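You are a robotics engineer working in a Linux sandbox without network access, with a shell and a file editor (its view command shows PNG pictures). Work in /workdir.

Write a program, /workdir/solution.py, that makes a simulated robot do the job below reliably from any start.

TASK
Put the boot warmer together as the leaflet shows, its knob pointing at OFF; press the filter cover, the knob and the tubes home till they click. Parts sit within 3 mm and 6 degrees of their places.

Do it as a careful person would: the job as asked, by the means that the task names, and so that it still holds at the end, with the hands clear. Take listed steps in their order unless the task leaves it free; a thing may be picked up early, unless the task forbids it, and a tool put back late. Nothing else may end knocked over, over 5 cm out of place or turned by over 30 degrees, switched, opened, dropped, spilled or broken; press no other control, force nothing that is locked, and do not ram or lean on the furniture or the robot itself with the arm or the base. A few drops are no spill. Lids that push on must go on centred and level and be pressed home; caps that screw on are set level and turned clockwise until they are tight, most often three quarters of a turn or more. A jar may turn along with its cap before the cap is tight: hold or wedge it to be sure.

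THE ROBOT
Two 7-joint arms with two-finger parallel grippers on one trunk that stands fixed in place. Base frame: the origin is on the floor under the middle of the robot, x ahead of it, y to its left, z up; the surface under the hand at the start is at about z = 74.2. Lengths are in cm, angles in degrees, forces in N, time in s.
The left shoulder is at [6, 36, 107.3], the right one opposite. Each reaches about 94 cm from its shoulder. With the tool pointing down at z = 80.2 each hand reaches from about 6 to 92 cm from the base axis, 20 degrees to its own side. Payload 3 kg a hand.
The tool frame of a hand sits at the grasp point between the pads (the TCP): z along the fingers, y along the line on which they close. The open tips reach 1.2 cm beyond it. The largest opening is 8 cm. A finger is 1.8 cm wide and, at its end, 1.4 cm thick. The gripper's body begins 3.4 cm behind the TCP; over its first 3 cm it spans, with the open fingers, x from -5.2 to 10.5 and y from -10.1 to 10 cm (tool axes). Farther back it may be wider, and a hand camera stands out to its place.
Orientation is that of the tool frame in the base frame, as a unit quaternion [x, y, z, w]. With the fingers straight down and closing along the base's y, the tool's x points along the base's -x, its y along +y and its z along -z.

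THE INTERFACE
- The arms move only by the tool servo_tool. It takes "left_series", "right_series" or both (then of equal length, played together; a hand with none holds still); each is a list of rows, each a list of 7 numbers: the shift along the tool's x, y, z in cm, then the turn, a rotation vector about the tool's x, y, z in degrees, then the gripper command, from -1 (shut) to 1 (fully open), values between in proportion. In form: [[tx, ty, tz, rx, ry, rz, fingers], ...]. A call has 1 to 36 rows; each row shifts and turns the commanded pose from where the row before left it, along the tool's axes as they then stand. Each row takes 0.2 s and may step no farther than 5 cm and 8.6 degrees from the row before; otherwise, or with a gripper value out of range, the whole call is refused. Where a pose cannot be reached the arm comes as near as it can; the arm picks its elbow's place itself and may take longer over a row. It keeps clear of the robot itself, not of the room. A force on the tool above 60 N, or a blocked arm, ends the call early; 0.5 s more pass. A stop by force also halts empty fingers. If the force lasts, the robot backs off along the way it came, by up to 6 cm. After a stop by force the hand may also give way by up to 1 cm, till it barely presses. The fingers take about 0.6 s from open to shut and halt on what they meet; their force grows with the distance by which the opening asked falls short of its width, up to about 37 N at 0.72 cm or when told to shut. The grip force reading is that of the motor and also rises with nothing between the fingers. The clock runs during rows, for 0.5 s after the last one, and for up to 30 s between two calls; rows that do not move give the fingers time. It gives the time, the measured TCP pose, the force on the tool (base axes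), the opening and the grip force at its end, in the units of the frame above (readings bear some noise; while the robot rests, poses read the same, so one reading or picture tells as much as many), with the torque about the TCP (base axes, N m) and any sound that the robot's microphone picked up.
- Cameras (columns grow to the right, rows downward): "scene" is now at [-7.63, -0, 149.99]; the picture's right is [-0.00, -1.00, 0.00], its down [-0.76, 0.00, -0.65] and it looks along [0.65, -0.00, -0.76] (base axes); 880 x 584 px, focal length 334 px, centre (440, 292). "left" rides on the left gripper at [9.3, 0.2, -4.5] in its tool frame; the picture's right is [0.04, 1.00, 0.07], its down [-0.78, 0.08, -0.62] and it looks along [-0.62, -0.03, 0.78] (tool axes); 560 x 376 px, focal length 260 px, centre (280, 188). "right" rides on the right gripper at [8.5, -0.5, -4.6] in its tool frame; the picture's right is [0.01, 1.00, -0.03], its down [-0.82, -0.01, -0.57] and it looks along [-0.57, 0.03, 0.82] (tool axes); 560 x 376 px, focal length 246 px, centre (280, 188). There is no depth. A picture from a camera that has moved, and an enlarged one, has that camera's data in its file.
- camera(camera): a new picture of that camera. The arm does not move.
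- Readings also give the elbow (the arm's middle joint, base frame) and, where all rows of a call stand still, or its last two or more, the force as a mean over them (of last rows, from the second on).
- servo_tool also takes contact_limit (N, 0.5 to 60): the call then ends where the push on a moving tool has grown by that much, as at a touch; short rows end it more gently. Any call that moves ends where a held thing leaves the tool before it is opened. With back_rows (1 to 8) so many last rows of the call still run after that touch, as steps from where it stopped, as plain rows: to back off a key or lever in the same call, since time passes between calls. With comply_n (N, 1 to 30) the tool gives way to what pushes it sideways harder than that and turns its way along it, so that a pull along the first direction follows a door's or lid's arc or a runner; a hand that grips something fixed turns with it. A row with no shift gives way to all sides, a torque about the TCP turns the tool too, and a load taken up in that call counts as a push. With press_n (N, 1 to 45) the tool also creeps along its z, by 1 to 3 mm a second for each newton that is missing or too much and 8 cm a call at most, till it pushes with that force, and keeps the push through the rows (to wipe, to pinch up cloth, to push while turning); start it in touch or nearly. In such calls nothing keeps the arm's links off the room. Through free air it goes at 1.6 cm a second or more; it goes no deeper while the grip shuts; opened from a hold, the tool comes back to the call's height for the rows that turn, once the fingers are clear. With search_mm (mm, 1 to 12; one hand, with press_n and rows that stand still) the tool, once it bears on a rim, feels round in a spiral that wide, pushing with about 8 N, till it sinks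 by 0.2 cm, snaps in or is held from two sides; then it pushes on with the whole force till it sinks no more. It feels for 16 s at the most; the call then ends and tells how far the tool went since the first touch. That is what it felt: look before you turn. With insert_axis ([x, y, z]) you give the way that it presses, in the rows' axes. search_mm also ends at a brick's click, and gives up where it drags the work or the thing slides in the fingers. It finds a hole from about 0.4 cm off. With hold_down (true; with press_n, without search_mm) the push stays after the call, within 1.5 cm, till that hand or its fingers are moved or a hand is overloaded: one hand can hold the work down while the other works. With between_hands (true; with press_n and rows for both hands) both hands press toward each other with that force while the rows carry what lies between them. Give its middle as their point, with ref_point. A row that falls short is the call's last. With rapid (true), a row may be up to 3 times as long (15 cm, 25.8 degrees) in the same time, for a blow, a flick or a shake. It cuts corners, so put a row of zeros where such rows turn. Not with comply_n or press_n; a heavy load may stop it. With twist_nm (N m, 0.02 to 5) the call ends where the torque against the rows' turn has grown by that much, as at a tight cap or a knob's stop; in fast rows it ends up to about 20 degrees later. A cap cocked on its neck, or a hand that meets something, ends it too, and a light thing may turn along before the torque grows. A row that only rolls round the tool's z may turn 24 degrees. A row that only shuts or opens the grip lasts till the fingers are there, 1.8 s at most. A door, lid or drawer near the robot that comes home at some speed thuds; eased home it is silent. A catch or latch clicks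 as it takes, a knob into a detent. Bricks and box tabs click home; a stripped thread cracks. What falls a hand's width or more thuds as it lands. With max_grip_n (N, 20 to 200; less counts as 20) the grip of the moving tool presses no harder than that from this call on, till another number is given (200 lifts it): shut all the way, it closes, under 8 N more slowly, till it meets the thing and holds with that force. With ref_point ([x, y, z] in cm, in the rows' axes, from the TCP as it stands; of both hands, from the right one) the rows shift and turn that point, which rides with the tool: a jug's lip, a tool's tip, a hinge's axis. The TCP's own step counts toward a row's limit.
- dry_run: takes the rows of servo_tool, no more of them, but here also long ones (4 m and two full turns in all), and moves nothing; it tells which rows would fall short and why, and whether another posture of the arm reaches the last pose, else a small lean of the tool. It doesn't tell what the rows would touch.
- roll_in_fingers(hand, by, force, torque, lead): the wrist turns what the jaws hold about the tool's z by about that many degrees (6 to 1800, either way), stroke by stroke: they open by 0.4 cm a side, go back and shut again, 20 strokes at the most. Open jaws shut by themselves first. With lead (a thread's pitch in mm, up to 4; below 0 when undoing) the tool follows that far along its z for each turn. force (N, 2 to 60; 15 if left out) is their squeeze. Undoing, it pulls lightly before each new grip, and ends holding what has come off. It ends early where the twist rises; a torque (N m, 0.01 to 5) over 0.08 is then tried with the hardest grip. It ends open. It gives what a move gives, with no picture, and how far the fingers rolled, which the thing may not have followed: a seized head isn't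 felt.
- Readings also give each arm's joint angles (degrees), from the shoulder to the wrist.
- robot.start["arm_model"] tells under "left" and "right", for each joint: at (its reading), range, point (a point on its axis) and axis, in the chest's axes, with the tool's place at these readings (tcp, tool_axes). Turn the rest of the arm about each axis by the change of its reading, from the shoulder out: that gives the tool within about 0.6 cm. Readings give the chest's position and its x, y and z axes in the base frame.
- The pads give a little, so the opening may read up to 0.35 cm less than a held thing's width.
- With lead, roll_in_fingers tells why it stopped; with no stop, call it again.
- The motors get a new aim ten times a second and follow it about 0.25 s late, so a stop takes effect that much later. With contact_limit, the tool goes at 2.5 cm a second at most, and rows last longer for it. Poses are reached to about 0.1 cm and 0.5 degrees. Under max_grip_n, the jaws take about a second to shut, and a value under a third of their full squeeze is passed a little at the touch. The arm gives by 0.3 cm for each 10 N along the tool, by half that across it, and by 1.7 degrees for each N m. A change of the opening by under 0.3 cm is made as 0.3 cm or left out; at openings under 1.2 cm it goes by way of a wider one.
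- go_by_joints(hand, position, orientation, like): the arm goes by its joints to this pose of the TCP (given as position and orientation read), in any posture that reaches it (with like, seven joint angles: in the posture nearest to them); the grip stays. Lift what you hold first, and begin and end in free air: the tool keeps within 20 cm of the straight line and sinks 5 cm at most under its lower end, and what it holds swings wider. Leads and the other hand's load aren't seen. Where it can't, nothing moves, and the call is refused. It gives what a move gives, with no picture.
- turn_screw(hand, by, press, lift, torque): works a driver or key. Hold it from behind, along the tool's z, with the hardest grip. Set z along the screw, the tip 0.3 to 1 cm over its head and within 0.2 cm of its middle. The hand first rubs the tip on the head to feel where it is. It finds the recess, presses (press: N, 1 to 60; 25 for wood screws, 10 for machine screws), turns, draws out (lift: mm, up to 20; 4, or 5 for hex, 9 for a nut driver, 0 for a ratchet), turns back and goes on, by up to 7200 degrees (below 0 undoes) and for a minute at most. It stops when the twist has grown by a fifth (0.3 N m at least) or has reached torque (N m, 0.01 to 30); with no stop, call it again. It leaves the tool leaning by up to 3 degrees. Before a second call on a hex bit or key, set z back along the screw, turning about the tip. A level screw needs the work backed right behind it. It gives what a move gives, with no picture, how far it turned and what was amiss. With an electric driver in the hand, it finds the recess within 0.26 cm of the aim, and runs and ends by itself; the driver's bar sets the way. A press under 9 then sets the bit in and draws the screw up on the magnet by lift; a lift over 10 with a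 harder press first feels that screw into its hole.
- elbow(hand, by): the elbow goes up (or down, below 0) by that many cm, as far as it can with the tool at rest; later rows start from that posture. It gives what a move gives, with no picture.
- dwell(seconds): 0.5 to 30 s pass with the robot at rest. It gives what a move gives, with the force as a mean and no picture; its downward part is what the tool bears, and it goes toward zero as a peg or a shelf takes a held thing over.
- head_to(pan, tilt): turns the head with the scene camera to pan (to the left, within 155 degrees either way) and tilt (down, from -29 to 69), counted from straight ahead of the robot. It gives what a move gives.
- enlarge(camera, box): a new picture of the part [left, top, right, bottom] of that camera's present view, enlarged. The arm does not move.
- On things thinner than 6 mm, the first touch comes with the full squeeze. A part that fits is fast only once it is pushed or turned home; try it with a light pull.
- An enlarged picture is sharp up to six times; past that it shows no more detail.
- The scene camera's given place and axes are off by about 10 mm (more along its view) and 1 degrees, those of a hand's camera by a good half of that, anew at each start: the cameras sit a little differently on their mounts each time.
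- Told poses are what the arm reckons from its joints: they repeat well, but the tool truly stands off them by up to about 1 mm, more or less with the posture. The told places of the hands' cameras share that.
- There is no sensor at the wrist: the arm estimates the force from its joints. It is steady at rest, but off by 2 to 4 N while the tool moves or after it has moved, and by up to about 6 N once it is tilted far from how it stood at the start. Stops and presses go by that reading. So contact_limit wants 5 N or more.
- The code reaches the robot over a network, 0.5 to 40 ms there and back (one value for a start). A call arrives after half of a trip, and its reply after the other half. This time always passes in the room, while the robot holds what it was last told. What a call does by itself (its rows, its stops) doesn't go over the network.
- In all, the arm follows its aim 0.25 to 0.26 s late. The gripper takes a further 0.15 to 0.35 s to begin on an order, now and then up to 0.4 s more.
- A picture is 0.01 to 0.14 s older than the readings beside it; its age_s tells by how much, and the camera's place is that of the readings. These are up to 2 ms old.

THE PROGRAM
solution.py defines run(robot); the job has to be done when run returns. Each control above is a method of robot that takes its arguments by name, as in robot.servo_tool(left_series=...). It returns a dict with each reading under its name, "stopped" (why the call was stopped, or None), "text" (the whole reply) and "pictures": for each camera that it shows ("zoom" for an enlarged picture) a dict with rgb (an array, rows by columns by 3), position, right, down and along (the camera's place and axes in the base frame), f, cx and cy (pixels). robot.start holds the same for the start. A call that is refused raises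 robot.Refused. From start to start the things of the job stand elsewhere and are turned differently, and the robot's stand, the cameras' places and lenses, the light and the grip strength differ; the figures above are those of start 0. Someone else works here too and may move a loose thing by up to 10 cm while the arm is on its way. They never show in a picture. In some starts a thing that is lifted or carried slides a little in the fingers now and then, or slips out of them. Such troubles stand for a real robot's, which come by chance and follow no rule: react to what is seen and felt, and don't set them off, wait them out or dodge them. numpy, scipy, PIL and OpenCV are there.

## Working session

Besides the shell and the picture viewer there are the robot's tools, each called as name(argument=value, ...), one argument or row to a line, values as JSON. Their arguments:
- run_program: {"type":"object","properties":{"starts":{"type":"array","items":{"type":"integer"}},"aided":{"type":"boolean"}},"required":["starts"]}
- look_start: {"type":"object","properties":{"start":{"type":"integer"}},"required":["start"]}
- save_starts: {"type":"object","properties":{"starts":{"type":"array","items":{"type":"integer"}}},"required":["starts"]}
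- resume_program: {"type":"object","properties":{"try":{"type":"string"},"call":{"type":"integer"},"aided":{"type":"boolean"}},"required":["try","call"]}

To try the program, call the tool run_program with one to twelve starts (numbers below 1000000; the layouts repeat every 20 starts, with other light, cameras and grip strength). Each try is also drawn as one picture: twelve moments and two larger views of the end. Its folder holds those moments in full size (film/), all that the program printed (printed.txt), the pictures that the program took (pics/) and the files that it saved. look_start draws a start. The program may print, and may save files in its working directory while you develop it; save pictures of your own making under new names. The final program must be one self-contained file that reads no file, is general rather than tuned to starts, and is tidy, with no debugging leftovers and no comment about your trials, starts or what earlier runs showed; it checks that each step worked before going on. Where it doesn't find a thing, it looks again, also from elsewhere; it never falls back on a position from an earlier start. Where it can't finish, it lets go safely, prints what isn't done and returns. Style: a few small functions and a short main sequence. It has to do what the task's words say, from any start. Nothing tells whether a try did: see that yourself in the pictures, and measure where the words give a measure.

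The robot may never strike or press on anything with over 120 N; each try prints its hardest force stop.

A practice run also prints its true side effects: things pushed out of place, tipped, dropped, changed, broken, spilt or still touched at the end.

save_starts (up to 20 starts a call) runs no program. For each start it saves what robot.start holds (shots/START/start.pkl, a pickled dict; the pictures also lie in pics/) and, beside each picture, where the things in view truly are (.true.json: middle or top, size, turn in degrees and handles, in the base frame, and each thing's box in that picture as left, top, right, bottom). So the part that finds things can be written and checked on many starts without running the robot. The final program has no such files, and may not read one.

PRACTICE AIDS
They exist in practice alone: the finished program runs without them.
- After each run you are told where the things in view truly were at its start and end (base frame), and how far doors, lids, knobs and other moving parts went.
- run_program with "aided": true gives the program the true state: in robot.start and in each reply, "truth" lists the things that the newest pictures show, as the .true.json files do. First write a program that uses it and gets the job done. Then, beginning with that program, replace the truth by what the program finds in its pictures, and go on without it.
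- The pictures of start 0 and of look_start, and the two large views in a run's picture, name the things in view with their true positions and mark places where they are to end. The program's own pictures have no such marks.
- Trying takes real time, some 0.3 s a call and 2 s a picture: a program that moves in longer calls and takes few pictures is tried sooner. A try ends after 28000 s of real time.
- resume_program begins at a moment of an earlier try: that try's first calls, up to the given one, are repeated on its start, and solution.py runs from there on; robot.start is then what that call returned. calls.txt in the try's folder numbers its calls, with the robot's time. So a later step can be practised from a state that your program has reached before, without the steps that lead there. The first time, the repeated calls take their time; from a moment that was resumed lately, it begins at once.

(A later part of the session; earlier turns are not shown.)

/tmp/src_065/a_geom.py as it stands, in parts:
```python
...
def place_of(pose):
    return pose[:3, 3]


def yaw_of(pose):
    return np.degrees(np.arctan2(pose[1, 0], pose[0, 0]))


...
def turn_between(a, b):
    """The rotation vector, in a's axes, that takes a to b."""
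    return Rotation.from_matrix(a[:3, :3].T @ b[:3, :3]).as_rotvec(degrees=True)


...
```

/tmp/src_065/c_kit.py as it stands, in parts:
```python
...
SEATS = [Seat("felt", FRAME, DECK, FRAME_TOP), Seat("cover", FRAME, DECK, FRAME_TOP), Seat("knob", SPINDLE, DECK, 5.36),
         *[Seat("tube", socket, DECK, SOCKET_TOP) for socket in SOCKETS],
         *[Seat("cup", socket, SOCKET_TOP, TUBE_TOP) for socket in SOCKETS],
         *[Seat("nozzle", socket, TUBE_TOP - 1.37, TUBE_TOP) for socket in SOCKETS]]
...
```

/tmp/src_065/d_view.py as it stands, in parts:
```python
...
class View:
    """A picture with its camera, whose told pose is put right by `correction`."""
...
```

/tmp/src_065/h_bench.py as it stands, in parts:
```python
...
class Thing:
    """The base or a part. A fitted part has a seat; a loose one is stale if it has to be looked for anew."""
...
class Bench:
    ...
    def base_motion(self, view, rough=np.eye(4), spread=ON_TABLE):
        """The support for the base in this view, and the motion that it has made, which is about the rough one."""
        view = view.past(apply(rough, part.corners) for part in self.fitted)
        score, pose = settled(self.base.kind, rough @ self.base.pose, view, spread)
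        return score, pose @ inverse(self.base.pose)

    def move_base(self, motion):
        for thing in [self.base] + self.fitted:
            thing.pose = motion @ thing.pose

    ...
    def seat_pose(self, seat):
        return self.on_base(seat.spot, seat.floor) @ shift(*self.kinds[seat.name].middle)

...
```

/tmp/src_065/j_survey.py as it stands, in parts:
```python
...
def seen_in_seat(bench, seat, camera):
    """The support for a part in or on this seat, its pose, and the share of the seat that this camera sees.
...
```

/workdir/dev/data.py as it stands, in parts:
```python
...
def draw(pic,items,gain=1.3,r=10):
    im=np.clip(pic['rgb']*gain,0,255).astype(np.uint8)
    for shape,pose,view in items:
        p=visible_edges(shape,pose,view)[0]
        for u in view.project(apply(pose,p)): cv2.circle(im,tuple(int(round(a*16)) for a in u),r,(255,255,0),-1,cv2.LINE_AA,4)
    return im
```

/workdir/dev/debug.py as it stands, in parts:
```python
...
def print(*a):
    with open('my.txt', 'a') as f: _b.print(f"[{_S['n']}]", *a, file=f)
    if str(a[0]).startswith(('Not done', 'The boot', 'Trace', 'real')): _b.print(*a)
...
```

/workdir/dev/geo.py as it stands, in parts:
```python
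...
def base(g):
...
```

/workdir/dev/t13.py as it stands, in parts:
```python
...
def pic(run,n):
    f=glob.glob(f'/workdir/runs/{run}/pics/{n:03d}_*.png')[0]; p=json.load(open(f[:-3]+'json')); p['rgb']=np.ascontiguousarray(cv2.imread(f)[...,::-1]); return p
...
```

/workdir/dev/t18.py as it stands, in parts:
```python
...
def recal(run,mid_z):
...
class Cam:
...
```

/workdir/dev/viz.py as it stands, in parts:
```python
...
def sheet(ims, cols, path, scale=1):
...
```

View /tmp/v1.png

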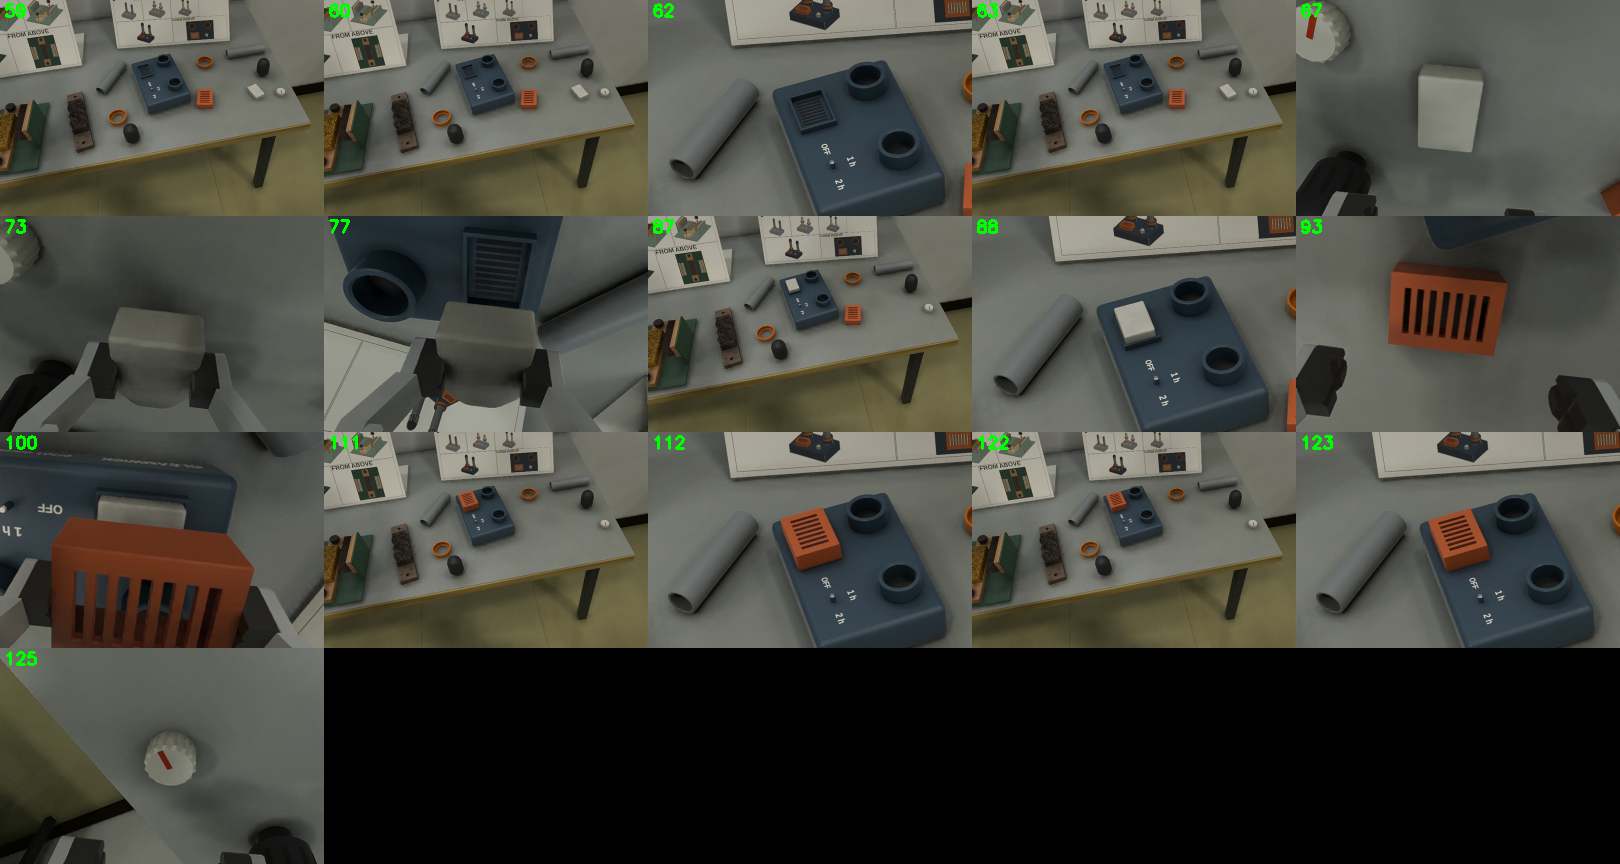

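View /tmp/v2.png

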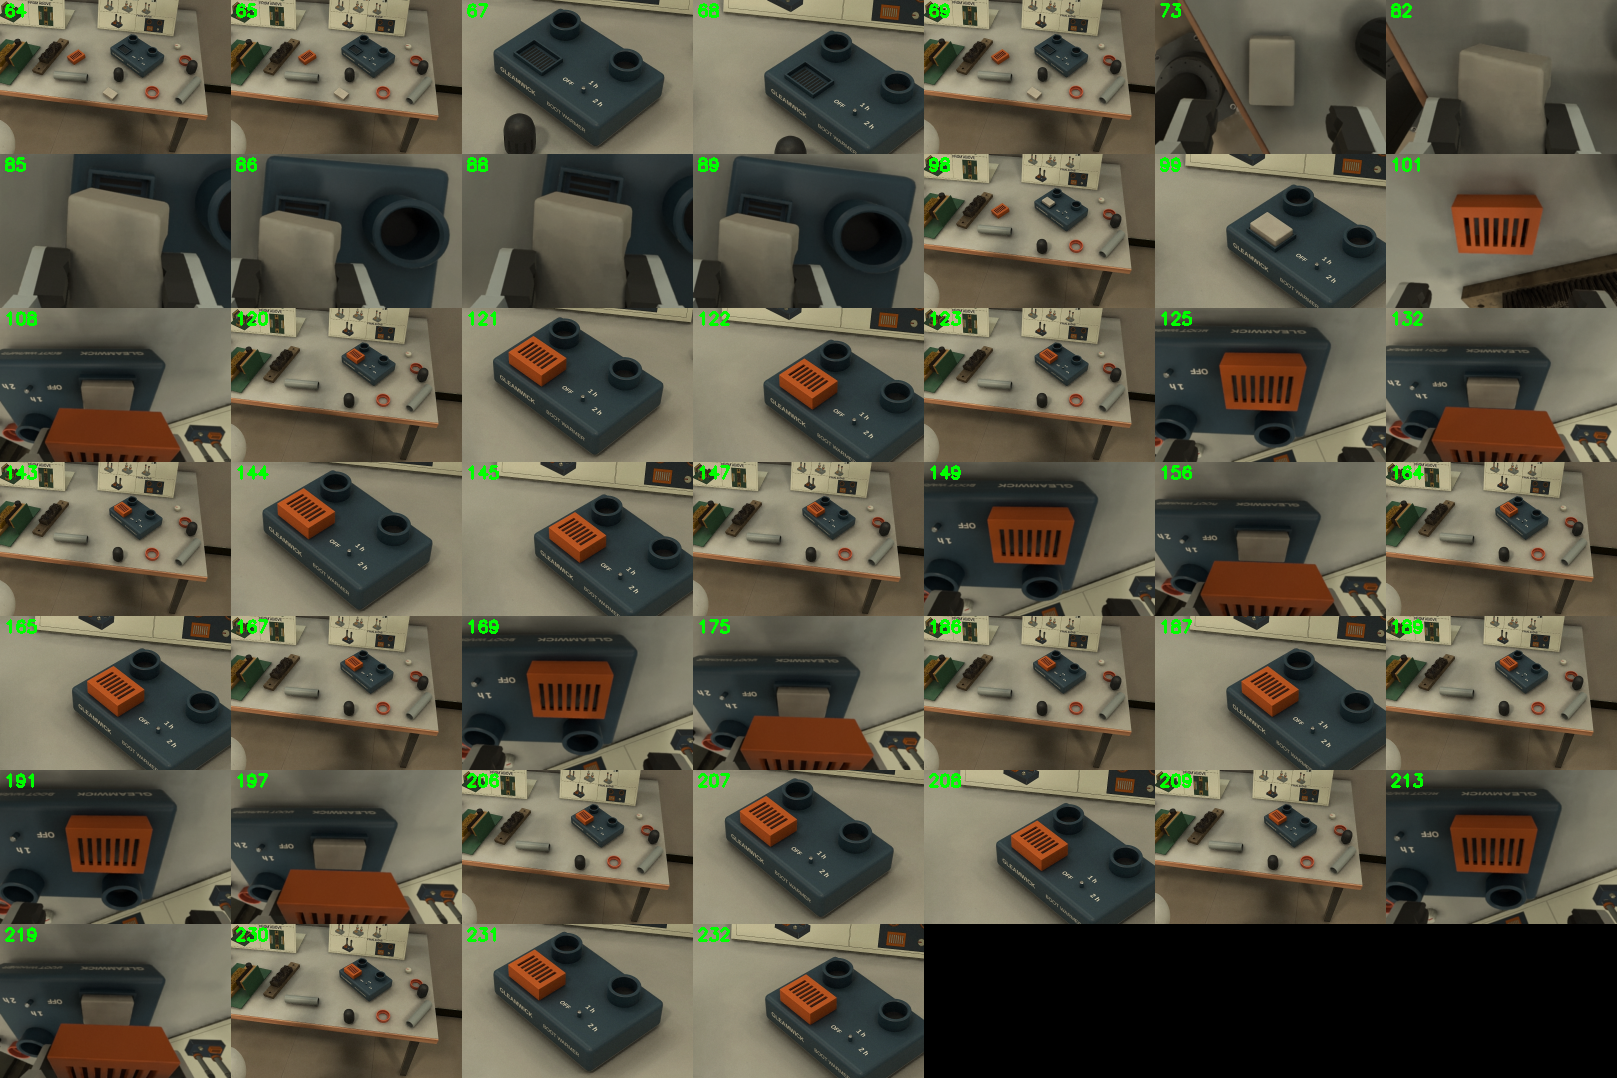

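View /tmp/v3.png

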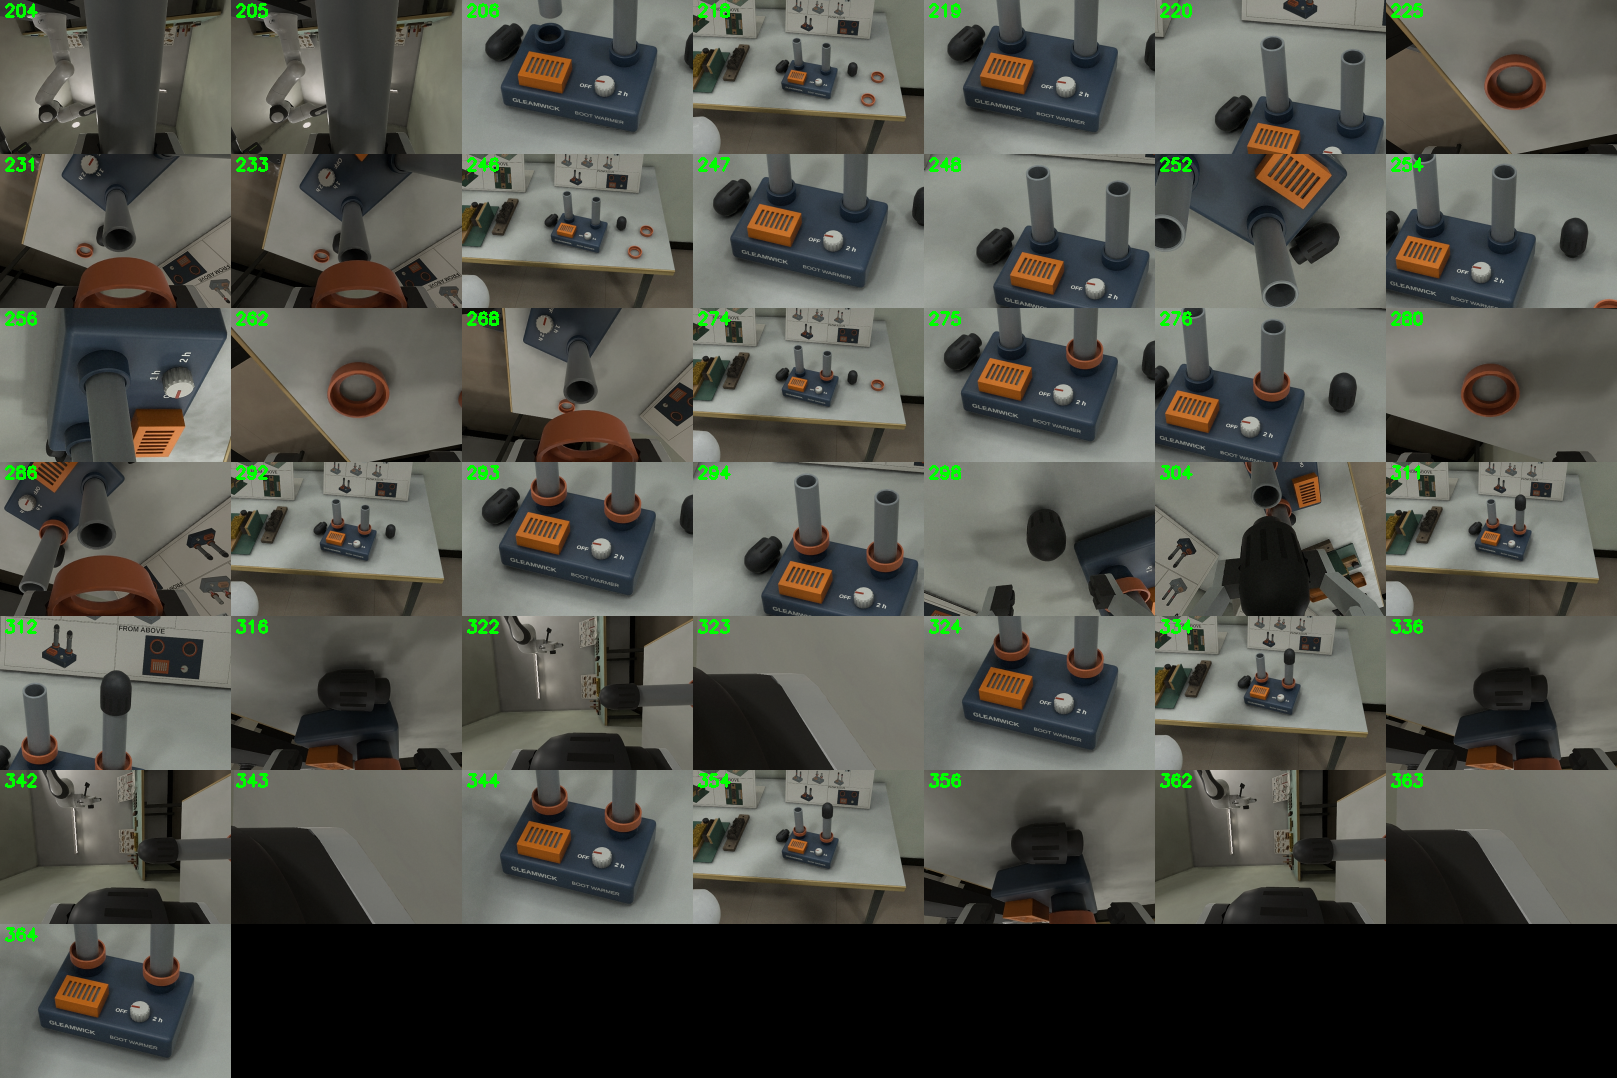

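```bash
cd /workdir && cat src/j_survey.py && cat dev/t13.py | head -30; sed -n 280,310p runs/065_start272/calls.txt | cut -c1-200
```

```text
# ---------------------------------------------------------------- looking round

WORK_RADIUS, TALLEST_PART, FINGERTIPS = 45, 17, 1.2
TRUNK = Body(np.eye(4), np.array([19, 25, 150]), False)


def ball(centre, radius):
    return centre + radius * unit(np.array(list(itertools.product((-1, 0, 1), repeat=3))))


def slab(point, height):
    """A body that covers the whole table up to this height above the point."""
    return Body(shift(*point), np.array([200, 200, height]), False)


def work_area(centre):
    """The table about the centre, with more of it to the left, where it runs on and other things stand."""
    return ball(centre + [0, 7, 0], np.array([30, 53, 0]))


def see_leaflets(bench, view):
    """Note the leaflets as boards that lean back from their foot lines."""
    bench.leaflets = []
    view = view.past(thing.corners for thing in [bench.base] + bench.parts)
    while len(bench.leaflets) < 3 and (ends := foot_line(view, bench.centre)) is not None:
        x, y, _ = ends[1] - ends[0]
        foot = shift(*ends.mean(axis=0)) @ turn(z=np.degrees(np.arctan2(-x, y)))
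        half = np.array([12, max(np.hypot(x, y) / 2 + 1, 20), 15.5])
        bench.leaflets.append(Body(foot @ turn(y=18) @ shift(half[0], 0, half[2]), half, False))
        view = view.past([bench.leaflets[-1].grown(2).corners])


def see_clutter(bench, view):
    view = view.past(thing.corners for thing in [bench.base] + bench.parts + bench.leaflets)
    bench.clutter = [Body(shift(*middle), np.array([radius, radius, 2 + radius]), True)
                     for middle, radius in clutter_discs(view, bench.middle)]


def finds(bench, kind, rests, settle, view, centre, radius):
    """Such parts, resting like this at the centre's height, where nothing else takes up the room, with their scores."""
    taken = bench.bodies() + [leaflet.grown([0, 20, 0]) for leaflet in bench.leaflets] + [TRUNK]
    view = kind.clearest(view)
    unexplained = view.past(part.corners for part in bench.loose())
    rough = guesses(kind, rests[kind.name], view, centre, radius, taken)
    for pose in likeliest(kind, rough, 24 if kind.name == "tube" else 10):
        clear_view = bench.unhidden(unexplained, pose)
        score, pose = settle(kind, pose, clear_view)
        part = Thing(kind, pose)
        score *= min(1, share_shown(kind, pose, clear_view) / (0.6 if rests is RESTS else 1))
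        score *= 0.8 ** sum(other.kind is kind and distance(other.pose, pose) < 2 for other in bench.refuted)
        if kind.name == "tube":
            gap = least_gaps(bench.base_bodies(), part.corners).min()
            score *= -0.9 < gap < (0.4 if rests is AGAINST_BASE else np.inf) and part.foot[2] > centre[2] - 1.5
            score *= np.interp(share_bluer(kind, pose, clear_view), (0.45, 0.75), (0.7, 1))
        borne = centre[2] < bench.centre[2] + 1 or bench.base.body.grown(10 * UP).gaps(place_of(pose)) < 0
        if borne and np.percentile(least_gaps(bench.bodies(), apply(pose, kind.inner_points)), 20) > 0:
            yield score, part


def add_parts(bench, view, areas, leaning=False):
    """Search these areas, each a centre and a radius, for the parts that are not accounted for:
    the easiest to see and the usual rests first."""
    tiers = [(RESTS, settled, areas), (ODD_RESTS, settled, areas)]
    tiers += bool(bench.setbacks) * [(AGAINST_BASE, propped, [(bench.centre, 20)])]
    tiers += leaning * [(RESTS, askew, areas), (ODD_RESTS, askew, areas)]
    for (rests, settle, within), name in itertools.product(tiers, ("cover", "cup", "nozzle", "knob", "tube", "felt")):
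        kind = bench.kinds[name]
        while name in rests and bench.missing(name):
            score, part = best_of(find for area in within for find in finds(bench, kind, rests, settle, view, *area))
            if score < ENOUGH[name]:
                break
            bench.parts.append(part)


def still_there(bench, part, view):
    """Whether the loose part is neither seen to be gone nor just the double of a fitted one that has been moved."""
    kind, view = part.kind, bench.unhidden(part.kind.clearest(view), part.pose, part)
    if part.stale or any(twin.kind is kind and twin.body.gaps(place_of(part.pose)) < 0 for twin in bench.fitted):
        return False
    return (share_shown(kind, part.pose, view) < 0.6
            or support(kind, refined(kind, part.pose, view, reaches=(0.4, 0.3, 0.2)), view) > LIKELY)


def bring_camera(bench, point, merit):
    """Bring the camera of a free hand to where it has the point in view and its pose has the most merit.
    Tell which camera that is, or None."""
    obstacles = bench.obstacles() + [slab(bench.centre, TALLEST_PART)]
    station = cheapest(option._replace(cost=option.cost - merit(option.tool @ arm.camera.mount))
                       for arm in bench.arms if not arm.load for option in viewpoints(arm, obstacles, point, (34, 45)))
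    if station:
        go_to(bench, station, obstacles=obstacles)
    return station and station.arm.camera


def seen_in_seat(bench, seat, camera):
    """The support for a part in or on this seat, its pose, and the share of the seat that this camera sees.
    One picture hardly tells how far off the part is, so on the level that is taken to be the same as for the seat."""
    kind, goal = bench.kinds[seat.name], bench.seat_pose(seat)
    hiding = {"tube": bench.base_bodies()[1:], "cup": [bench.carrier(seat)]}.get(seat.name, [])
    view = camera.look(Thing(kind, goal).body.grown(3).corners)
    view = bench.unhidden(view, goal).past(thing.corners for thing in hiding)
    x, y, _ = place_of(goal) - place_of(view.pose)
    facing = turn(z=-np.degrees(np.arctan2(y, x)))
    score, pose = best_of(settled(kind, facing @ raised(goal, height), view.at(facing @ view.pose), FROM_AFAR)
                          for height in (0, 0.7, 1.5, 2.3))
    return score, inverse(facing) @ pose, share_shown(kind, goal, view)


def sighted(bench, seat):
    """The support for a part in or on this seat, and its pose. A hand looks too if the scene camera cannot see it."""
    def clear_sight(camera_pose):
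        others = [part.body for part in bench.parts if not part.seat or part.seat.spot != seat.spot]
        return 3 * min(sight_gap(others, camera_pose, point), 5) + 5 * camera_pose[2, 2]

    point, found = place_of(bench.seat_pose(seat)), seen_in_seat(bench, seat, bench.scene)
    score, _, shown = found
    if shown < (0.5 if score < SURE else 0.2) and (camera := bring_camera(bench, point, clear_sight)):
        found = seen_in_seat(bench, seat, camera)
        park(camera.arm, bench.obstacles())
    return found[:2]


def track_base(bench, view):
    """Follow the base, in case it has been moved."""
    score, motion = bench.base_motion(view)
    if score < 0.75:
        rough = followed([bench.base] + bench.fitted, view, 13, range(-40, 41, 5))
        score, motion = best_of([(score, motion), bench.base_motion(view, rough)])
    if score < SURE:
        raise Trouble("the base is not to be seen")
    if bench.base.displacement(motion) > 0.15:
        bench.move_base(motion)
        bench.move_base(bench.base_motion(bench.scene.look(bench.base.corners))[1])


def look_round(bench):
    """Clear the scene camera's view and bring what is known of the table up to date."""
    for arm in bench.arms:
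        park(arm, bench.obstacles())
    view = bench.scene.look(work_area(bench.middle))
    track_base(bench, view)
    bench.parts = bench.fitted + [part for part in bench.loose() if still_there(bench, part, view)]
    for seat in bench.next_seats():
        if bench.missing(seat.name) and sighted(bench, seat)[0] > SURE:
            bench.parts.append(Thing(bench.kinds[seat.name], bench.seat_pose(seat), seat))
    if not bench.fitted:
        see_leaflets(bench, view)
    add_parts(bench, view, [(bench.middle, WORK_RADIUS)])
    if not bench.fitted:
        see_leaflets(bench, view)
    see_clutter(bench, view)


def look_down(bench, point):
    """Search for missing parts about this point, with a hand's camera that looks down on it."""
    areas = [(np.r_[point[:2], bench.centre[2]], 33)]
    if point[2] > bench.centre[2] + 1:
        areas += [(place_of(bench.on_base((0, 0), height)), 12) for height in (DECK, SOCKET_TOP)]
    if camera := bring_camera(bench, point, lambda camera_pose: -30 * camera_pose[2, 2]):
        add_parts(bench, camera.look(ball(point, 22)), areas, leaning=bench.setbacks > 1)


def look_from_above(bench, *names):
    """Search on the base and round it for such parts as the scene camera does not show."""
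    for offset in (UP * DECK * bench.base.kind.scale, (8, 16, 0), (8, -16, 0), (-15, 22, 0), (-15, -22, 0), (5, 40, 0)):
        if any(map(bench.missing, names)):
            look_down(bench, bench.centre + offset)


def base_views(bench, arm, count=5):
    """Pictures of the base that the arm's camera takes from stations as unlike each other as can be."""
    middle, outline = place_of(bench.base.pose), bench.base.body.grown([3, 3, 0]).corners
    obstacles = [slab(bench.centre, TALLEST_PART), *[leaflet.grown(4) for leaflet in bench.leaflets]]
    options = viewpoints(arm, obstacles, middle, (27, 38, 52), (-0.55, 0, 0.55))
    options = options[:max(20, len(options) * 2 // 3)]
    tools = [option.tool for option in options]
    traits = np.array([np.r_[tool[:3, 0], tool[:3, 2], apply(inverse(tool), middle) / 25] for tool in tools])
    chosen = [0]
    while len(chosen) < count:
        chosen.append(norm(traits[:, None] - traits[chosen]).min(axis=1).argmax())
    pictures = []
    for station in sorted((options[k] for k in chosen), key=lambda option: option.joints[6]):
        if attempt(go_to, bench, station, obstacles=obstacles):
            pictures.append(arm.camera.picture(outline))
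    if len(pictures) < 3:
        raise Trouble(f"the {arm.hand} camera got too few views of the base")
    park(arm, obstacles)
    table = square(bench.centre, 20, 1)
    arm.camera.table_tone = np.median([View(picture).past([outline]).tone_at(table) for picture in pictures], axis=0)
    return [View(picture, table_tone=arm.camera.table_tone) for picture in pictures]


def calibrate(bench, pose, views, deck_height=None):
    """Settle the base's pose in these views, the kit's size and the cameras' corrections."""
    base = bench.base.kind
    middle_height = deck_height and deck_height - DECK * base.scale + base.middle[2]
    score, pose, scale, corrections = calibration(base, pose, views, middle_height)
    if score < LIKELY:
        raise Trouble("the pictures of the base do not agree")
    bench.set_base(pose, scale)
    for camera in [bench.scene] + [arm.camera for arm in bench.arms]:
        camera.correction = corrections[camera.name]


def touched_deck_height(bench):
    """The height of the base's top by a light touch, or None if no hand got there or the base was moved meanwhile."""
    spot = bench.on_base((0, 1), DECK)
    tools = [raised(spot, FINGERTIPS + 0.5) @ pointing_down(yaw) for yaw in range(0, 360, 15)]
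    station = cheapest(either_arm(bench, bench.obstacles(), tools, NARROW))
    if not station:
        return None
    arm = station.arm
    go_to(bench, station, HOVER, NARROW)
    arm.feel(raised(station.tool, 0.7), step=0.5, force=8)
    touched = arm.feel(raised(station.tool, -1.7), step=0.15)
    height = arm.pose[2, 3] - FINGERTIPS
    arm.move(raised(station.tool, HOVER))
    look_round(bench)
    unmoved = distance(spot, bench.on_base((0, 1), DECK)) < 0.5
    return height if touched and unmoved and abs(height - spot[2, 3]) < 0.8 else None


def get_bearings(bench):
    """Find the base, calibrate the cameras on it, and find the parts."""
    centre = np.array([60, 0, ROUGH_TABLE_HEIGHT])
    for arm in bench.arms:
        park(arm, [slab(centre, TALLEST_PART)])
    picture = bench.scene.picture(work_area(centre))
    bench.scene.table_tone = View(picture).tone_at(square(centre + [5, 15, 0], 20, 1))
    view = View(picture, table_tone=bench.scene.table_tone)
    score, pose, scale = find_base(view, centre, WORK_RADIUS, USUAL_SCALE * np.array([0.93, 1, 1.07]))
    if score < LIKELY:
        raise Trouble("the base is not to be seen")
    bench.set_base(pose, scale)
    see_leaflets(bench, view)
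    views = [(arm.hand, view) for arm in bench.arms for view in base_views(bench, arm)]
    views.append(("scene", View(bench.scene.picture(bench.base.corners), table_tone=bench.scene.table_tone)))
    calibrate(bench, pose, views)
    pose = bench.base.pose
    bench.note_layout()
    look_round(bench)
    bench.note_layout()
    calibrate(bench, pose, views, touched_deck_height(bench) or touched_deck_height(bench))
    look_round(bench)
    look_from_above(bench, *bench.kinds)
    bench.note_layout()
    look_round(bench)


from lg import *
import json
def pic(run,n):
    f=glob.glob(f'/workdir/runs/{run}/pics/{n:03d}_*.png')[0]; p=json.load(open(f[:-3]+'json')); p['rgb']=np.ascontiguousarray(cv2.imread(f)[...,::-1]); return p
def setup(run,n,centre,yaw,scale):
    b=Bench(Fake(0)); pose=shift(*centre)@turn(z=yaw); b.set_base(pose,scale)
    first=sorted(glob.glob(f'/workdir/runs/{run}/pics/*zoom.png'))[0]
    tone=View(pic(run,int(first[-12:-9]))).tone_at(square(np.array([65,15,74.2]),20,1)); v=View(pic(run,n),table_tone=tone)
    seen=refined(b.base.kind,followed([b.base],v,5)@pose,v,ADRIFT)
    cor=inverse(v.pose)@pose@inverse(seen)@v.pose
    return b,lambda n:View(pic(run,n),cor,tone)
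280 793.8 s enlarge
281 794.0 s enlarge
282 794.0 s enlarge
283 795.4 s servo_tool
284 796.3 s servo_tool
285 797.0 s servo_tool
286 804.1 s servo_tool
287 808.6 s servo_tool
288 809.7 s servo_tool
289 811.2 s servo_tool
290 819.0 s servo_tool
291 819.0 s enlarge
292 828.5 s servo_tool
293 828.6 s enlarge
294 830.1 s servo_tool
295 833.1 s servo_tool
296 835.2 s servo_tool
297 836.7 s servo_tool
298 844.0 s servo_tool
299 844.0 s enlarge
300 844.2 s enlarge
301 844.2 s enlarge
302 845.5 s servo_tool
303 846.5 s servo_tool
304 847.2 s servo_tool
305 854.3 s servo_tool
306 858.5 s servo_tool
307 859.8 s servo_tool
308 861.3 s servo_tool
309 869.1 s servo_tool
310 869.1 s enlarge
```

```bash
cd /workdir && cat src/i_plan.py src/f_kin.py; cat dev/mkresume.py
```

```text
# ---------------------------------------------------------------- planning

HOVER, ALOFT = 6.5, 14
Station = namedtuple("Station", "cost arm tool joints")
Target = namedtuple("Target", "goals obstacles hover seat")
Transfer = namedtuple("Transfer", "cost part width pick target")


def robot_bodies(arm):
    """What the arm has to keep clear of on the robot: its own foot and the other arm, parked."""
    shoulder, mirror = arm.kinematics.shoulder, [1, -1, 1]
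    return [Body(shift(*shoulder - 25 * UP), np.array([13, 13, 25]), True),
            Body(shift(*shoulder * mirror), np.array([15, 15, 45]), True),
            Body(shift(*place_of(arm.parking) * mirror + 15 * UP), np.array([14, 14, 19]), True)]


def clearances(arm, obstacles, joints, on_tool, offsets=(0,)):
    """For each posture and each sphere on the arm: its least gap to anything while it is shifted by these offsets."""
    middles, radii = arm_spheres(arm.kinematics, joints, on_tool)
    return np.min([least_gaps(obstacles + robot_bodies(arm), middles + offset) for offset in offsets], axis=0) - radii


def stations(arm, obstacles, tools, opening, ways=(HOVER * UP,)):
    """For each tool pose: what it costs the arm to work there and along these ways from there, and its posture."""
    _, first, back = np.unique(np.round(tools, 2).reshape(-1, 16) + 0.0, axis=0, return_index=True, return_inverse=True)
    goals = np.array(tools)[first]
    joints, reached = arm.kinematics.solve(goals)
    for way in ways:
        reached &= arm.kinematics.solve(shift(*way) @ goals, joints)[1]
    offsets = np.vstack([subdivided([0 * way, way], step=2.5) for way in ways])
    gaps = clearances(arm, obstacles, joints, hand_spheres(opening), offsets)
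    lean = np.arccos(np.clip(-goals[:, 2, 2], -1, 1))
    cost = (2 * lean + 3 * lean ** 2 + 0.3 * np.sum(np.maximum(1.5 - gaps, 0) ** 2, axis=1)
            + arm.kinematics.strain(joints) + np.where(reached & (gaps.min(axis=1) > 0.1), 0, np.inf))
    return [Station(cost[k], arm, tool, joints[k]) for tool, k in zip(tools, back.ravel())]


def either_arm(bench, obstacles, tools, opening):
    return (option for arm in bench.arms for option in stations(arm, obstacles, tools, opening))


def workable(options):
    return sorted((option for option in options if option.cost < np.inf), key=lambda option: option.cost)


def cheapest(options):
    return next(iter(workable(options)), None)


def heading_of(part):
    """The yaw of a lying part's axis, or of an upright part's length."""
    return yaw_of(part.pose if part.upright else part.pose @ turn(y=90))


def grasps(part, cramped):
    """The tool poses that can take the part, under the width that it has between the fingers.
    Those for a cramped place grip higher up and lean in more ways. A slanting part is taken by its upper end."""
    kind, axes = part.kind, part.pose[:3, :3]
    if part.buckles:
        tops = [part.face_up @ turn(z=yaw) @ shift(0.35, 0, kind.middle[2] + 0.3) for yaw in (0, 180)]
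        return {kind.size[1]: [top @ pointing_down(0, pitch) for top in tops for pitch in np.arange(-30, 31, 7.5)]}
    height, middle = kind.half_extent(axes[2]), shift(*place_of(part.pose)) @ turn(z=heading_of(part))
    tips = max(0.35 - height, height - 3.7) if part.upright else max(height * kind.flat - 4, -1.1)
    tips += cramped * (0.8 if kind.name == "cover" else 0.5)
    yaws = range(0, 360, 15 if kind.round and part.upright else 90)
    rolls = np.linspace(-14, 14, 5) / norm(axes[:2, 2]) if cramped and not (kind.flat or part.upright) else [0]
    spins, found = [part.pose @ turn(z=roll) @ inverse(part.pose) for roll in rolls], {}
    for yaw, pitch, spin in itertools.product(yaws, np.arange(-30, 46, 7.5 if cramped else 15), spins):
        frame = middle @ turn(z=yaw)
        width, lengthwise = 2 * kind.half_extent(frame[:3, 1] @ axes), np.sign(round(2 * frame[:3, 0] @ axes[:, 2]))
        level = tips + (np.abs(turn(y=pitch)[2, :3]) @ [0.9, 0, 1.2] if part.upright else 1.2)
        to_end = axes[:, 2] * lengthwise * max(kind.middle[2] - 2.2, 0) * (not part.upright)
        ends = [np.sign(pitch)] if abs(pitch) > 15 else [-1, 0, 1]
        ends = ends if abs(to_end[2]) < 0.2 * norm(to_end) else [np.sign(to_end[2])]
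        if width < OPEN - 1:
            found.setdefault(round(width, 1), []).extend(
                spin @ shift(*end * to_end) @ frame @ shift(z=level) @ pointing_down(0, pitch) for end in ends)
    return found


def picks(bench, part, tiers=(False, True)):
    """The part's widths, each with stations from which one arm can take it across that width."""
    for cramped, arm in itertools.product(tiers, bench.arms):
        for width, tools in grasps(part, cramped).items():
            if found := workable(stations(arm, bench.obstacles(part), tools, min(width + SLACK, OPEN))):
                yield width, found


def seat_target(bench, seat):
    goals = raised(bench.seat_pose(seat), bench.slide(seat)) @ bench.kinds[seat.name].symmetries()
    beneath = [part for part in bench.fitted if part.seat.spot == seat.spot]
    return Target(goals, bench.obstacles(*beneath), bench.depth(seat) + 4.5, seat)


def table_target(bench, part, height=0):
    goals = raised(part.pose, height) @ part.kind.symmetries(pointer_counts=tilt_of(part.pose) < 10)
    return Target(goals, bench.obstacles(), HOVER, None)


def placings(arm, holds, width, target):
    """For each way to hold a part, the best station that brings it to the target, or None."""
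    tools = target.goals @ inverse(np.array(holds))[:, None]
    owners, columns = np.nonzero(tools[..., 2, 2] < 0.1)
    if not len(owners):
        return [None] * len(holds)
    found = stations(arm, target.obstacles, tools[owners, columns], width + RELEASE, (target.hover * UP,))
    return [cheapest(found[k] for k in np.flatnonzero(owners == owner)) for owner in range(len(holds))]


def pinches_blind(bench, part, pick):
    """Whether the part needs a pinch, which has to be watched, and the base is in the way of the hand's camera."""
    return part.buckles and sight_gap(bench.base_bodies(), pick.tool @ pick.arm.camera.mount, part.foot) < 0.5


def transfer(bench, part, targets):
    """The best way to bring the part to one of the targets, or None. After setbacks, other ways get a chance."""
    options, chance = [], np.random.default_rng(bench.setbacks)
    for cramped in (False, True):
        for (width, found), target in itertools.product(picks(bench, part, [cramped]), targets):
            ends = placings(found[0].arm, [inverse(pick.tool) @ part.pose for pick in found], width, target)
            extras = 5 * cramped + 5 * max(bench.setbacks - 1, 0) * chance.random(len(found))
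            extras += [3 * pinches_blind(bench, part, pick) for pick in found]
            options += [Transfer(pick.cost + end.cost + extra, part, width, pick, target)
                        for pick, end, extra in zip(found, ends, extras) if end]
        if options and cheapest(options).cost < 12:
            break
    return cheapest(options)


def route(arm, obstacles, joints):
    """The postures along the lowest way to these joint angles that keeps clear of the obstacles."""
    on_tool = hand_spheres(arm.width)
    if arm.load:
        on_tool = np.vstack([on_tool, np.insert(apply(arm.hold, arm.load.kind.inner_points), 3, 0.5, axis=1)])
    lifted = []
    for end in (arm.joints, joints):
        pose = arm.kinematics.forward(end)[0]
        back = unit((arm.kinematics.shoulder - place_of(pose)) * [1, 1, 0])
        lifts = [shift(*up * UP + inward * back) @ pose for up, inward in ((6, 0), (13, 0), (22, 0), (14, 9), (28, 14))]
        lifted.append([end, *arm.kinematics.solve(lifts, end)[0]])
    options = []
    for i, j in sorted(itertools.product(range(6), repeat=2), key=sum):
        path = subdivided([arm.joints, lifted[0][i], lifted[1][j], joints], [2, 2, 1.5, 1.5, 1, 1, 1], 6)
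        gaps = clearances(arm, obstacles, path, on_tool).min(axis=1)
        gone = np.cumsum(np.r_[0, norm(np.diff(path, axis=0))])
        wanted = np.minimum(np.minimum(gaps[0] + 0.05 * gone, gaps[-1] + 0.05 * (gone[-1] - gone)) - 0.3, 3)
        options.append(((gaps - wanted).min(), path))
        if options[-1][0] > 0:
            break
    return best_of(options)[1]


def travel(station, obstacles, height=0):
    """Bring the arm to the station, or to this height above it, in a posture in which it can work there."""
    arm, goal = station.arm, raised(station.tool, height)
    (joints, joints_aloft), _ = arm.kinematics.solve([goal, raised(goal, ALOFT)], station.joints)
    path = route(arm, obstacles, joints)
    if arm.follow([*arm.kinematics.forward(path[1:-1])[0], goal]):
        raise Trouble(f"the {arm.hand} arm was stopped on its way")
    working, reached = arm.kinematics.solve([station.tool], arm.joints)
    if not (arm.is_at(goal, 3) and reached[0] and clearances(arm, obstacles, working, np.zeros((0, 4))).min() > -1):
        arm.follow([raised(arm.pose, ALOFT)])
        arm.go_by_joints(joints_aloft)
    arm.move(goal)


def park(arm, obstacles):
    """Take the arm up and aside, out of the scene camera's view, elbow and all."""
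    if not arm.is_at(arm.parking, 1):
        (joints,), _ = arm.kinematics.solve([arm.parking])
        travel(Station(0, arm, arm.parking, joints), obstacles)
        if np.abs(arm.joints - joints).max() > 30:
            attempt(arm.go_by_joints, joints)


def go_to(bench, station, height=0, opening=None, obstacles=None):
    """Park the other arm, set the fingers and travel to the station."""
    obstacles = obstacles or bench.obstacles()
    for arm in bench.arms:
        if arm is not station.arm:
            park(arm, obstacles)
    if opening:
        station.arm.opening = min(opening, OPEN)
    travel(station, obstacles, height)


def viewpoints(arm, obstacles, point, ranges, asides=(0,)):
    """The stations from which the arm's camera has the point at these ranges, so far aside in its picture."""
    tools = []
    for yaw, pitch, away, aside in itertools.product(range(0, 360, 30), (-25, 0, 35), ranges, asides):
        sight = apply(arm.camera.mount, away * unit(np.array([aside, -0.1, 1])))
        tools.append(shift(*point) @ pointing_down(yaw, pitch) @ shift(*-sight))
    return workable(stations(arm, obstacles, tools, OPEN, ways=(-2 * UP,)))


# ---------------------------------------------------------------- arm model

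class Kinematics:
    """Forward and inverse kinematics of one arm, for many postures at once."""

    def __init__(self, model, chest):
        self.zero = np.array(model["at"])
        self.low, self.high = np.transpose(model["range"]) + [[8, 8, 8, 27, 8, 8, 10], [-8, -8, -8, -8, -8, -8, -10]]
        self.points = apply(chest, model["point"])
        self.axes = unit(np.array(model["axis"])) @ chest[:3, :3].T
        self.tool = shift(*model["tcp"])
        self.tool[:3, :3] = Rotation.from_matrix(np.transpose(model["tool_axes"])).as_matrix()
        self.tool = chest @ self.tool
        self.shoulder = self.points[0]

    def forward(self, joints):
        """The tool's pose, and a point on each joint's axis and its direction."""
        angles = np.radians(joints - self.zero)[..., None, None]
        link = np.broadcast_to(np.eye(4), joints.shape[:-1] + (4, 4))
        points, axes = [], []
        for k, (point, axis) in enumerate(zip(self.points, self.axes)):
            points.append(link[..., :3, :3] @ point + link[..., :3, 3])
            axes.append(link[..., :3, :3] @ axis)
            twist = np.zeros((4, 4))
            twist[:3, :3], twist[:3, 3] = np.cross(np.eye(3), axis), np.cross(point, axis)
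            angle = angles[..., k, :, :]
            link = link @ (np.eye(4) + np.sin(angle) * twist + (1 - np.cos(angle)) * (twist @ twist))
        return link @ self.tool, np.stack(points, -2), np.stack(axes, -2)

    def bearing(self, points):
        offset = points - self.shoulder
        return np.degrees(np.arctan2(offset[..., 1], offset[..., 0]))

    def strain(self, joints):
        """A cost that grows as joints near the ends of their ranges."""
        return 3 * np.sum(((2 * joints - self.low - self.high) / (self.high - self.low)) ** 6, axis=-1)

    def solve(self, goals, near=None):
        """Joint angles for these tool poses, elbow up or near the given ones, and which of them reach."""
        goals = np.array(goals)
        joints = np.zeros((len(goals), 7)) + ([0, 15, 0, 100, 0, 65, 0] if near is None else near)
        if near is None:
            joints[:, 0] = self.bearing(goals[:, :3, 3]) * self.axes[0, 2]
        middle = (self.low[6] + self.high[6]) / 2
        freedom = np.array([0.5, 1, 0.3, 1, 1, 1, 2])
        for round_ in range(28):
            tool, points, axes = self.forward(joints)
            twist = Rotation.from_matrix(goals[:, :3, :3] @ tool[:, :3, :3].transpose(0, 2, 1)).as_rotvec()
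            error = np.c_[(goals - tool)[:, :3, 3] / 30, twist]
            if norm(error).max() < 2e-4:
                break
            slopes = np.dstack([np.cross(axes, tool[:, None, :3, 3] - points) / 30, axes]) * freedom[:, None]
            effort = np.linalg.solve(slopes.transpose(0, 2, 1) @ slopes + 2e-3 * np.eye(6), error[..., None])
            step = np.degrees(slopes @ effort)[..., 0]
            joints += freedom * step / np.maximum(np.abs(step).max(axis=1, keepdims=True) / 20, 1)
            if near is None and round_ < 12:
                joints[:, 6] = middle + wrap(joints[:, 6] - middle)
                joints[:, :6] = np.clip(joints, self.low, self.high)[:, :6]
            else:
                joints = np.clip(joints, self.low, self.high)
        return joints, norm(error) < 3e-3


OPEN, NARROW, SLACK, RELEASE = 8.0, 1.3, 1.6, 0.7


def hand_bodies(opening):
    """The corners, in the tool's frame, of the two fingers and of the palm."""
    finger = [(x, opening / 2 + y, z) for x in (-1.05, 1.05) for y, z in ((0, 1.2), (1.5, 1.2), (0, -3.5), (3.6, -3.5))]
    return np.array([finger, np.multiply(finger, (1, -1, 1)), list(itertools.product((-5, 2), (-10, 10), (-3.3, -4)))])


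def hand_spheres(opening):
    """Rows of x, y, z and radius in the tool's frame: spheres that cover the hand, with some room to spare."""
    finger = [(0.45, 0.95, 0.75, 0.45), (-0.45, 0.95, 0.75, 0.45), (0, 1.1, -0.6, 1.0), (0, 1.6, -2.2, 1.2)]
    return np.array([*[(x, side * (opening / 2 + y), z, radius) for x, y, z, radius in finger for side in (-1, 1)],
                     *itertools.product((-1.1, 1.1), np.linspace(-9.3, 9.3, 12), [-4.4], [1.3]),
                     *itertools.product([0], np.linspace(-7.7, 7.7, 7), [-7.9], [3.3]),
                     *itertools.product([-4.2], (-2, 0, 2), (-5.4, -7.3), [1.5]),
                     (9, 0, -6.2, 2.5), (6.5, 0, -7.7, 1.9), (4, 0, -9, 1.9), (0, -6.3, -13, 3.3), (0, 6.3, -13, 3.3),
                     *itertools.product([0], [0], (-12.5, -15.5, -18.5, -22), [5.1])])


def arm_spheres(kinematics, joints, on_tool):
    """The middles, for each posture, and the radii of spheres that cover the forearm and what rides on the tool."""
    tool, points, axes = kinematics.forward(joints)
    elbow, wrist, inward = points[:, 3], points[:, 5], axes[:, 5] * -np.sign(kinematics.shoulder[1])
    forearm = [wrist, wrist + 8 * inward, *[wrist + share * (elbow - wrist) for share in (0.2, 0.4, 0.6)]]
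    carried = on_tool[:, :3] @ tool[:, :3, :3].transpose(0, 2, 1) + tool[:, None, :3, 3]
    return np.hstack([carried, np.stack(forearm, 1)]), np.r_[on_tool[:, 3], 6.5, 6.5, 8, 8, 8]


# mkresume.py RUN n : writes dev/e52.py, which restores what the program knew at that look round
from t9 import *
import base64
run,n=sys.argv[1],int(sys.argv[2]); b=state(run,n); L=log(run)
e=[e for e in L if e['n']==n and e['tag']=='round'][0]
S=dict(base=e['base'],scale=e['scale'],parts=e['parts'],leaflets=e['leaflets'],layout=b.layout,footing=b.footing,cams={x['cam']:(x['cor'],x['tone']) for x in L})
open('/workdir/dev/e52.py','w').write(f'''

def get_bearings(b):
    import base64
    S = _pk.loads(base64.b64decode({base64.b64encode(pickle.dumps(S))!r}))
    _S['bench'] = b; b.set_base(S['base'], S['scale']); b.layout, b.footing = S['layout'], S['footing']
    b.parts = [Thing(b.kinds[n], p, None if s is None else SEATS[s]) for n, p, s in S['parts']]
    for p in b.fitted: p.checked = p.clicked = True
    b.leaflets = [Body(*x) for x in S['leaflets']]
    for c in [b.scene] + [a.camera for a in b.arms]: c.correction, c.table_tone = S['cams'][c.name]
    look_round(b)
''')
```

```bash
cd /workdir/dev && grep -n "FROM_AFAR\|^ON_TABLE\|^LIKELY\|SURE" ../src/d_view.py ../src/e_find.py | head; sed -n '/^def refined/,/^def support/p' ../src/d_view.py; sed -n '/^def settled/,/^def /p' ../src/e_find.py ../src/d_view.py; timeout 500 python3 - <<'EOF'
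from t18 import *
run='065_start267'; b,cams=recal(run,77.8); print(place_of(b.base.pose),yaw_of(b.base.pose),b.base.kind.scale)
print({k:(place_of(c[0]).round(2),turn_between(np.eye(4),c[0]).round(2)) for k,c in cams.items()})
seat=SEATS[1]
b.parts=[Thing(b.kinds[s.name],b.seat_pose(s),s) for s in SEATS[:2]]; ims=[]
for nb,n in ((121,122),(144,145),(144,165),(144,187),(207,208),(231,232)):
    b.move_base(b.base_motion(View(pic(run,nb),*cams['scene']))[1]); print('base',place_of(b.base.pose),yaw_of(b.base.pose))
    v=View(pic(run,n),*cams['scene']); s,p,sh=seen_in_seat(b,seat,Cam(v)); print(n,round(s,2),sh,place_of(p)-place_of(b.seat_pose(seat)),turn_between(b.seat_pose(seat),p))
    ims.append(cv2.resize(draw(pic(run,n),[(b.kinds['cover'],p,v)],r=7),(560,376)))
sheet(ims,3,'/tmp/v.png')
EOF
```

```text
../src/e_find.py:4:ON_TABLE, ADRIFT = (1, 1, 0, 0, 0, 10), (1, 1, 1, 3, 3, 5)
../src/e_find.py:5:LEANING, FROM_AFAR, BY_POSTURE = (1, 1, 1, 12, 12, 12), (0, 1, 1, 3, 3, 5), (0.03, 0.03, 0.03, 0.05, 0.05, 0.05)
../src/e_find.py:6:SURE, LIKELY = 0.5, 0.35
def settled(kind, pose, view, spread=ON_TABLE):
    """The support for the part near this pose, and its refined pose."""
    pose, marked = refined(kind, pose, view, spread), True
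    if kind.name == "knob" and apply(inverse(pose), place_of(view.pose))[2] > 0:
        pose = refined(kind, aimed(kind, pose, view)[0], view, spread, (0.3, 0.2, 0.1))
        pose, marked = aimed(kind, pose, view)
    return support(kind, pose, view) * (1 if marked else 0.5), pose


def propped(kind, pose, view):
[67.51  0.82 77.87] -131.44213354287223 1.1026466317609744
{'scene': (array([-0.08, -1.71, -0.33]), array([-1.03,  0.03,  1.3 ])), 'left': (array([ 0.16, -0.31,  0.59]), array([ 0.02,  0.07, -0.82])), 'right': (array([-0.48, -0.36, -0.49]), array([-0.1 , -0.47, -0.36]))}
base [67.3   0.71 77.87] -131.73456433066096
122 0.73 1.0 [-0.03  0.37  0.51] [-0.43  0.24  0.22]
base [67.27  1.27 77.87] -133.74030928252282
145 0.98 1.0 [-0.03  0.33  0.47] [-0.33 -0.2  -0.91]
base [67.41  1.51 77.87] -134.56523794552527
165 0.73 1.0 [-0.03  0.31  0.52] [-0.22 -0.42 -0.81]
base [67.41  1.51 77.87] -134.56820804997545
187 0.73 1.0 [-0.03  0.41  0.52] [-0.24 -0.42 -0.46]
base [67.49  1.66 77.87] -134.6891237179844
208 0.73 1.0 [-0.03  0.32  0.51] [-0.23 -0.37 -0.48]
base [67.5   2.01 77.87] -134.9514642760289
232 0.73 1.0 [-0.03  0.34  0.51] [-0.21 -0.33 -0.21]
```

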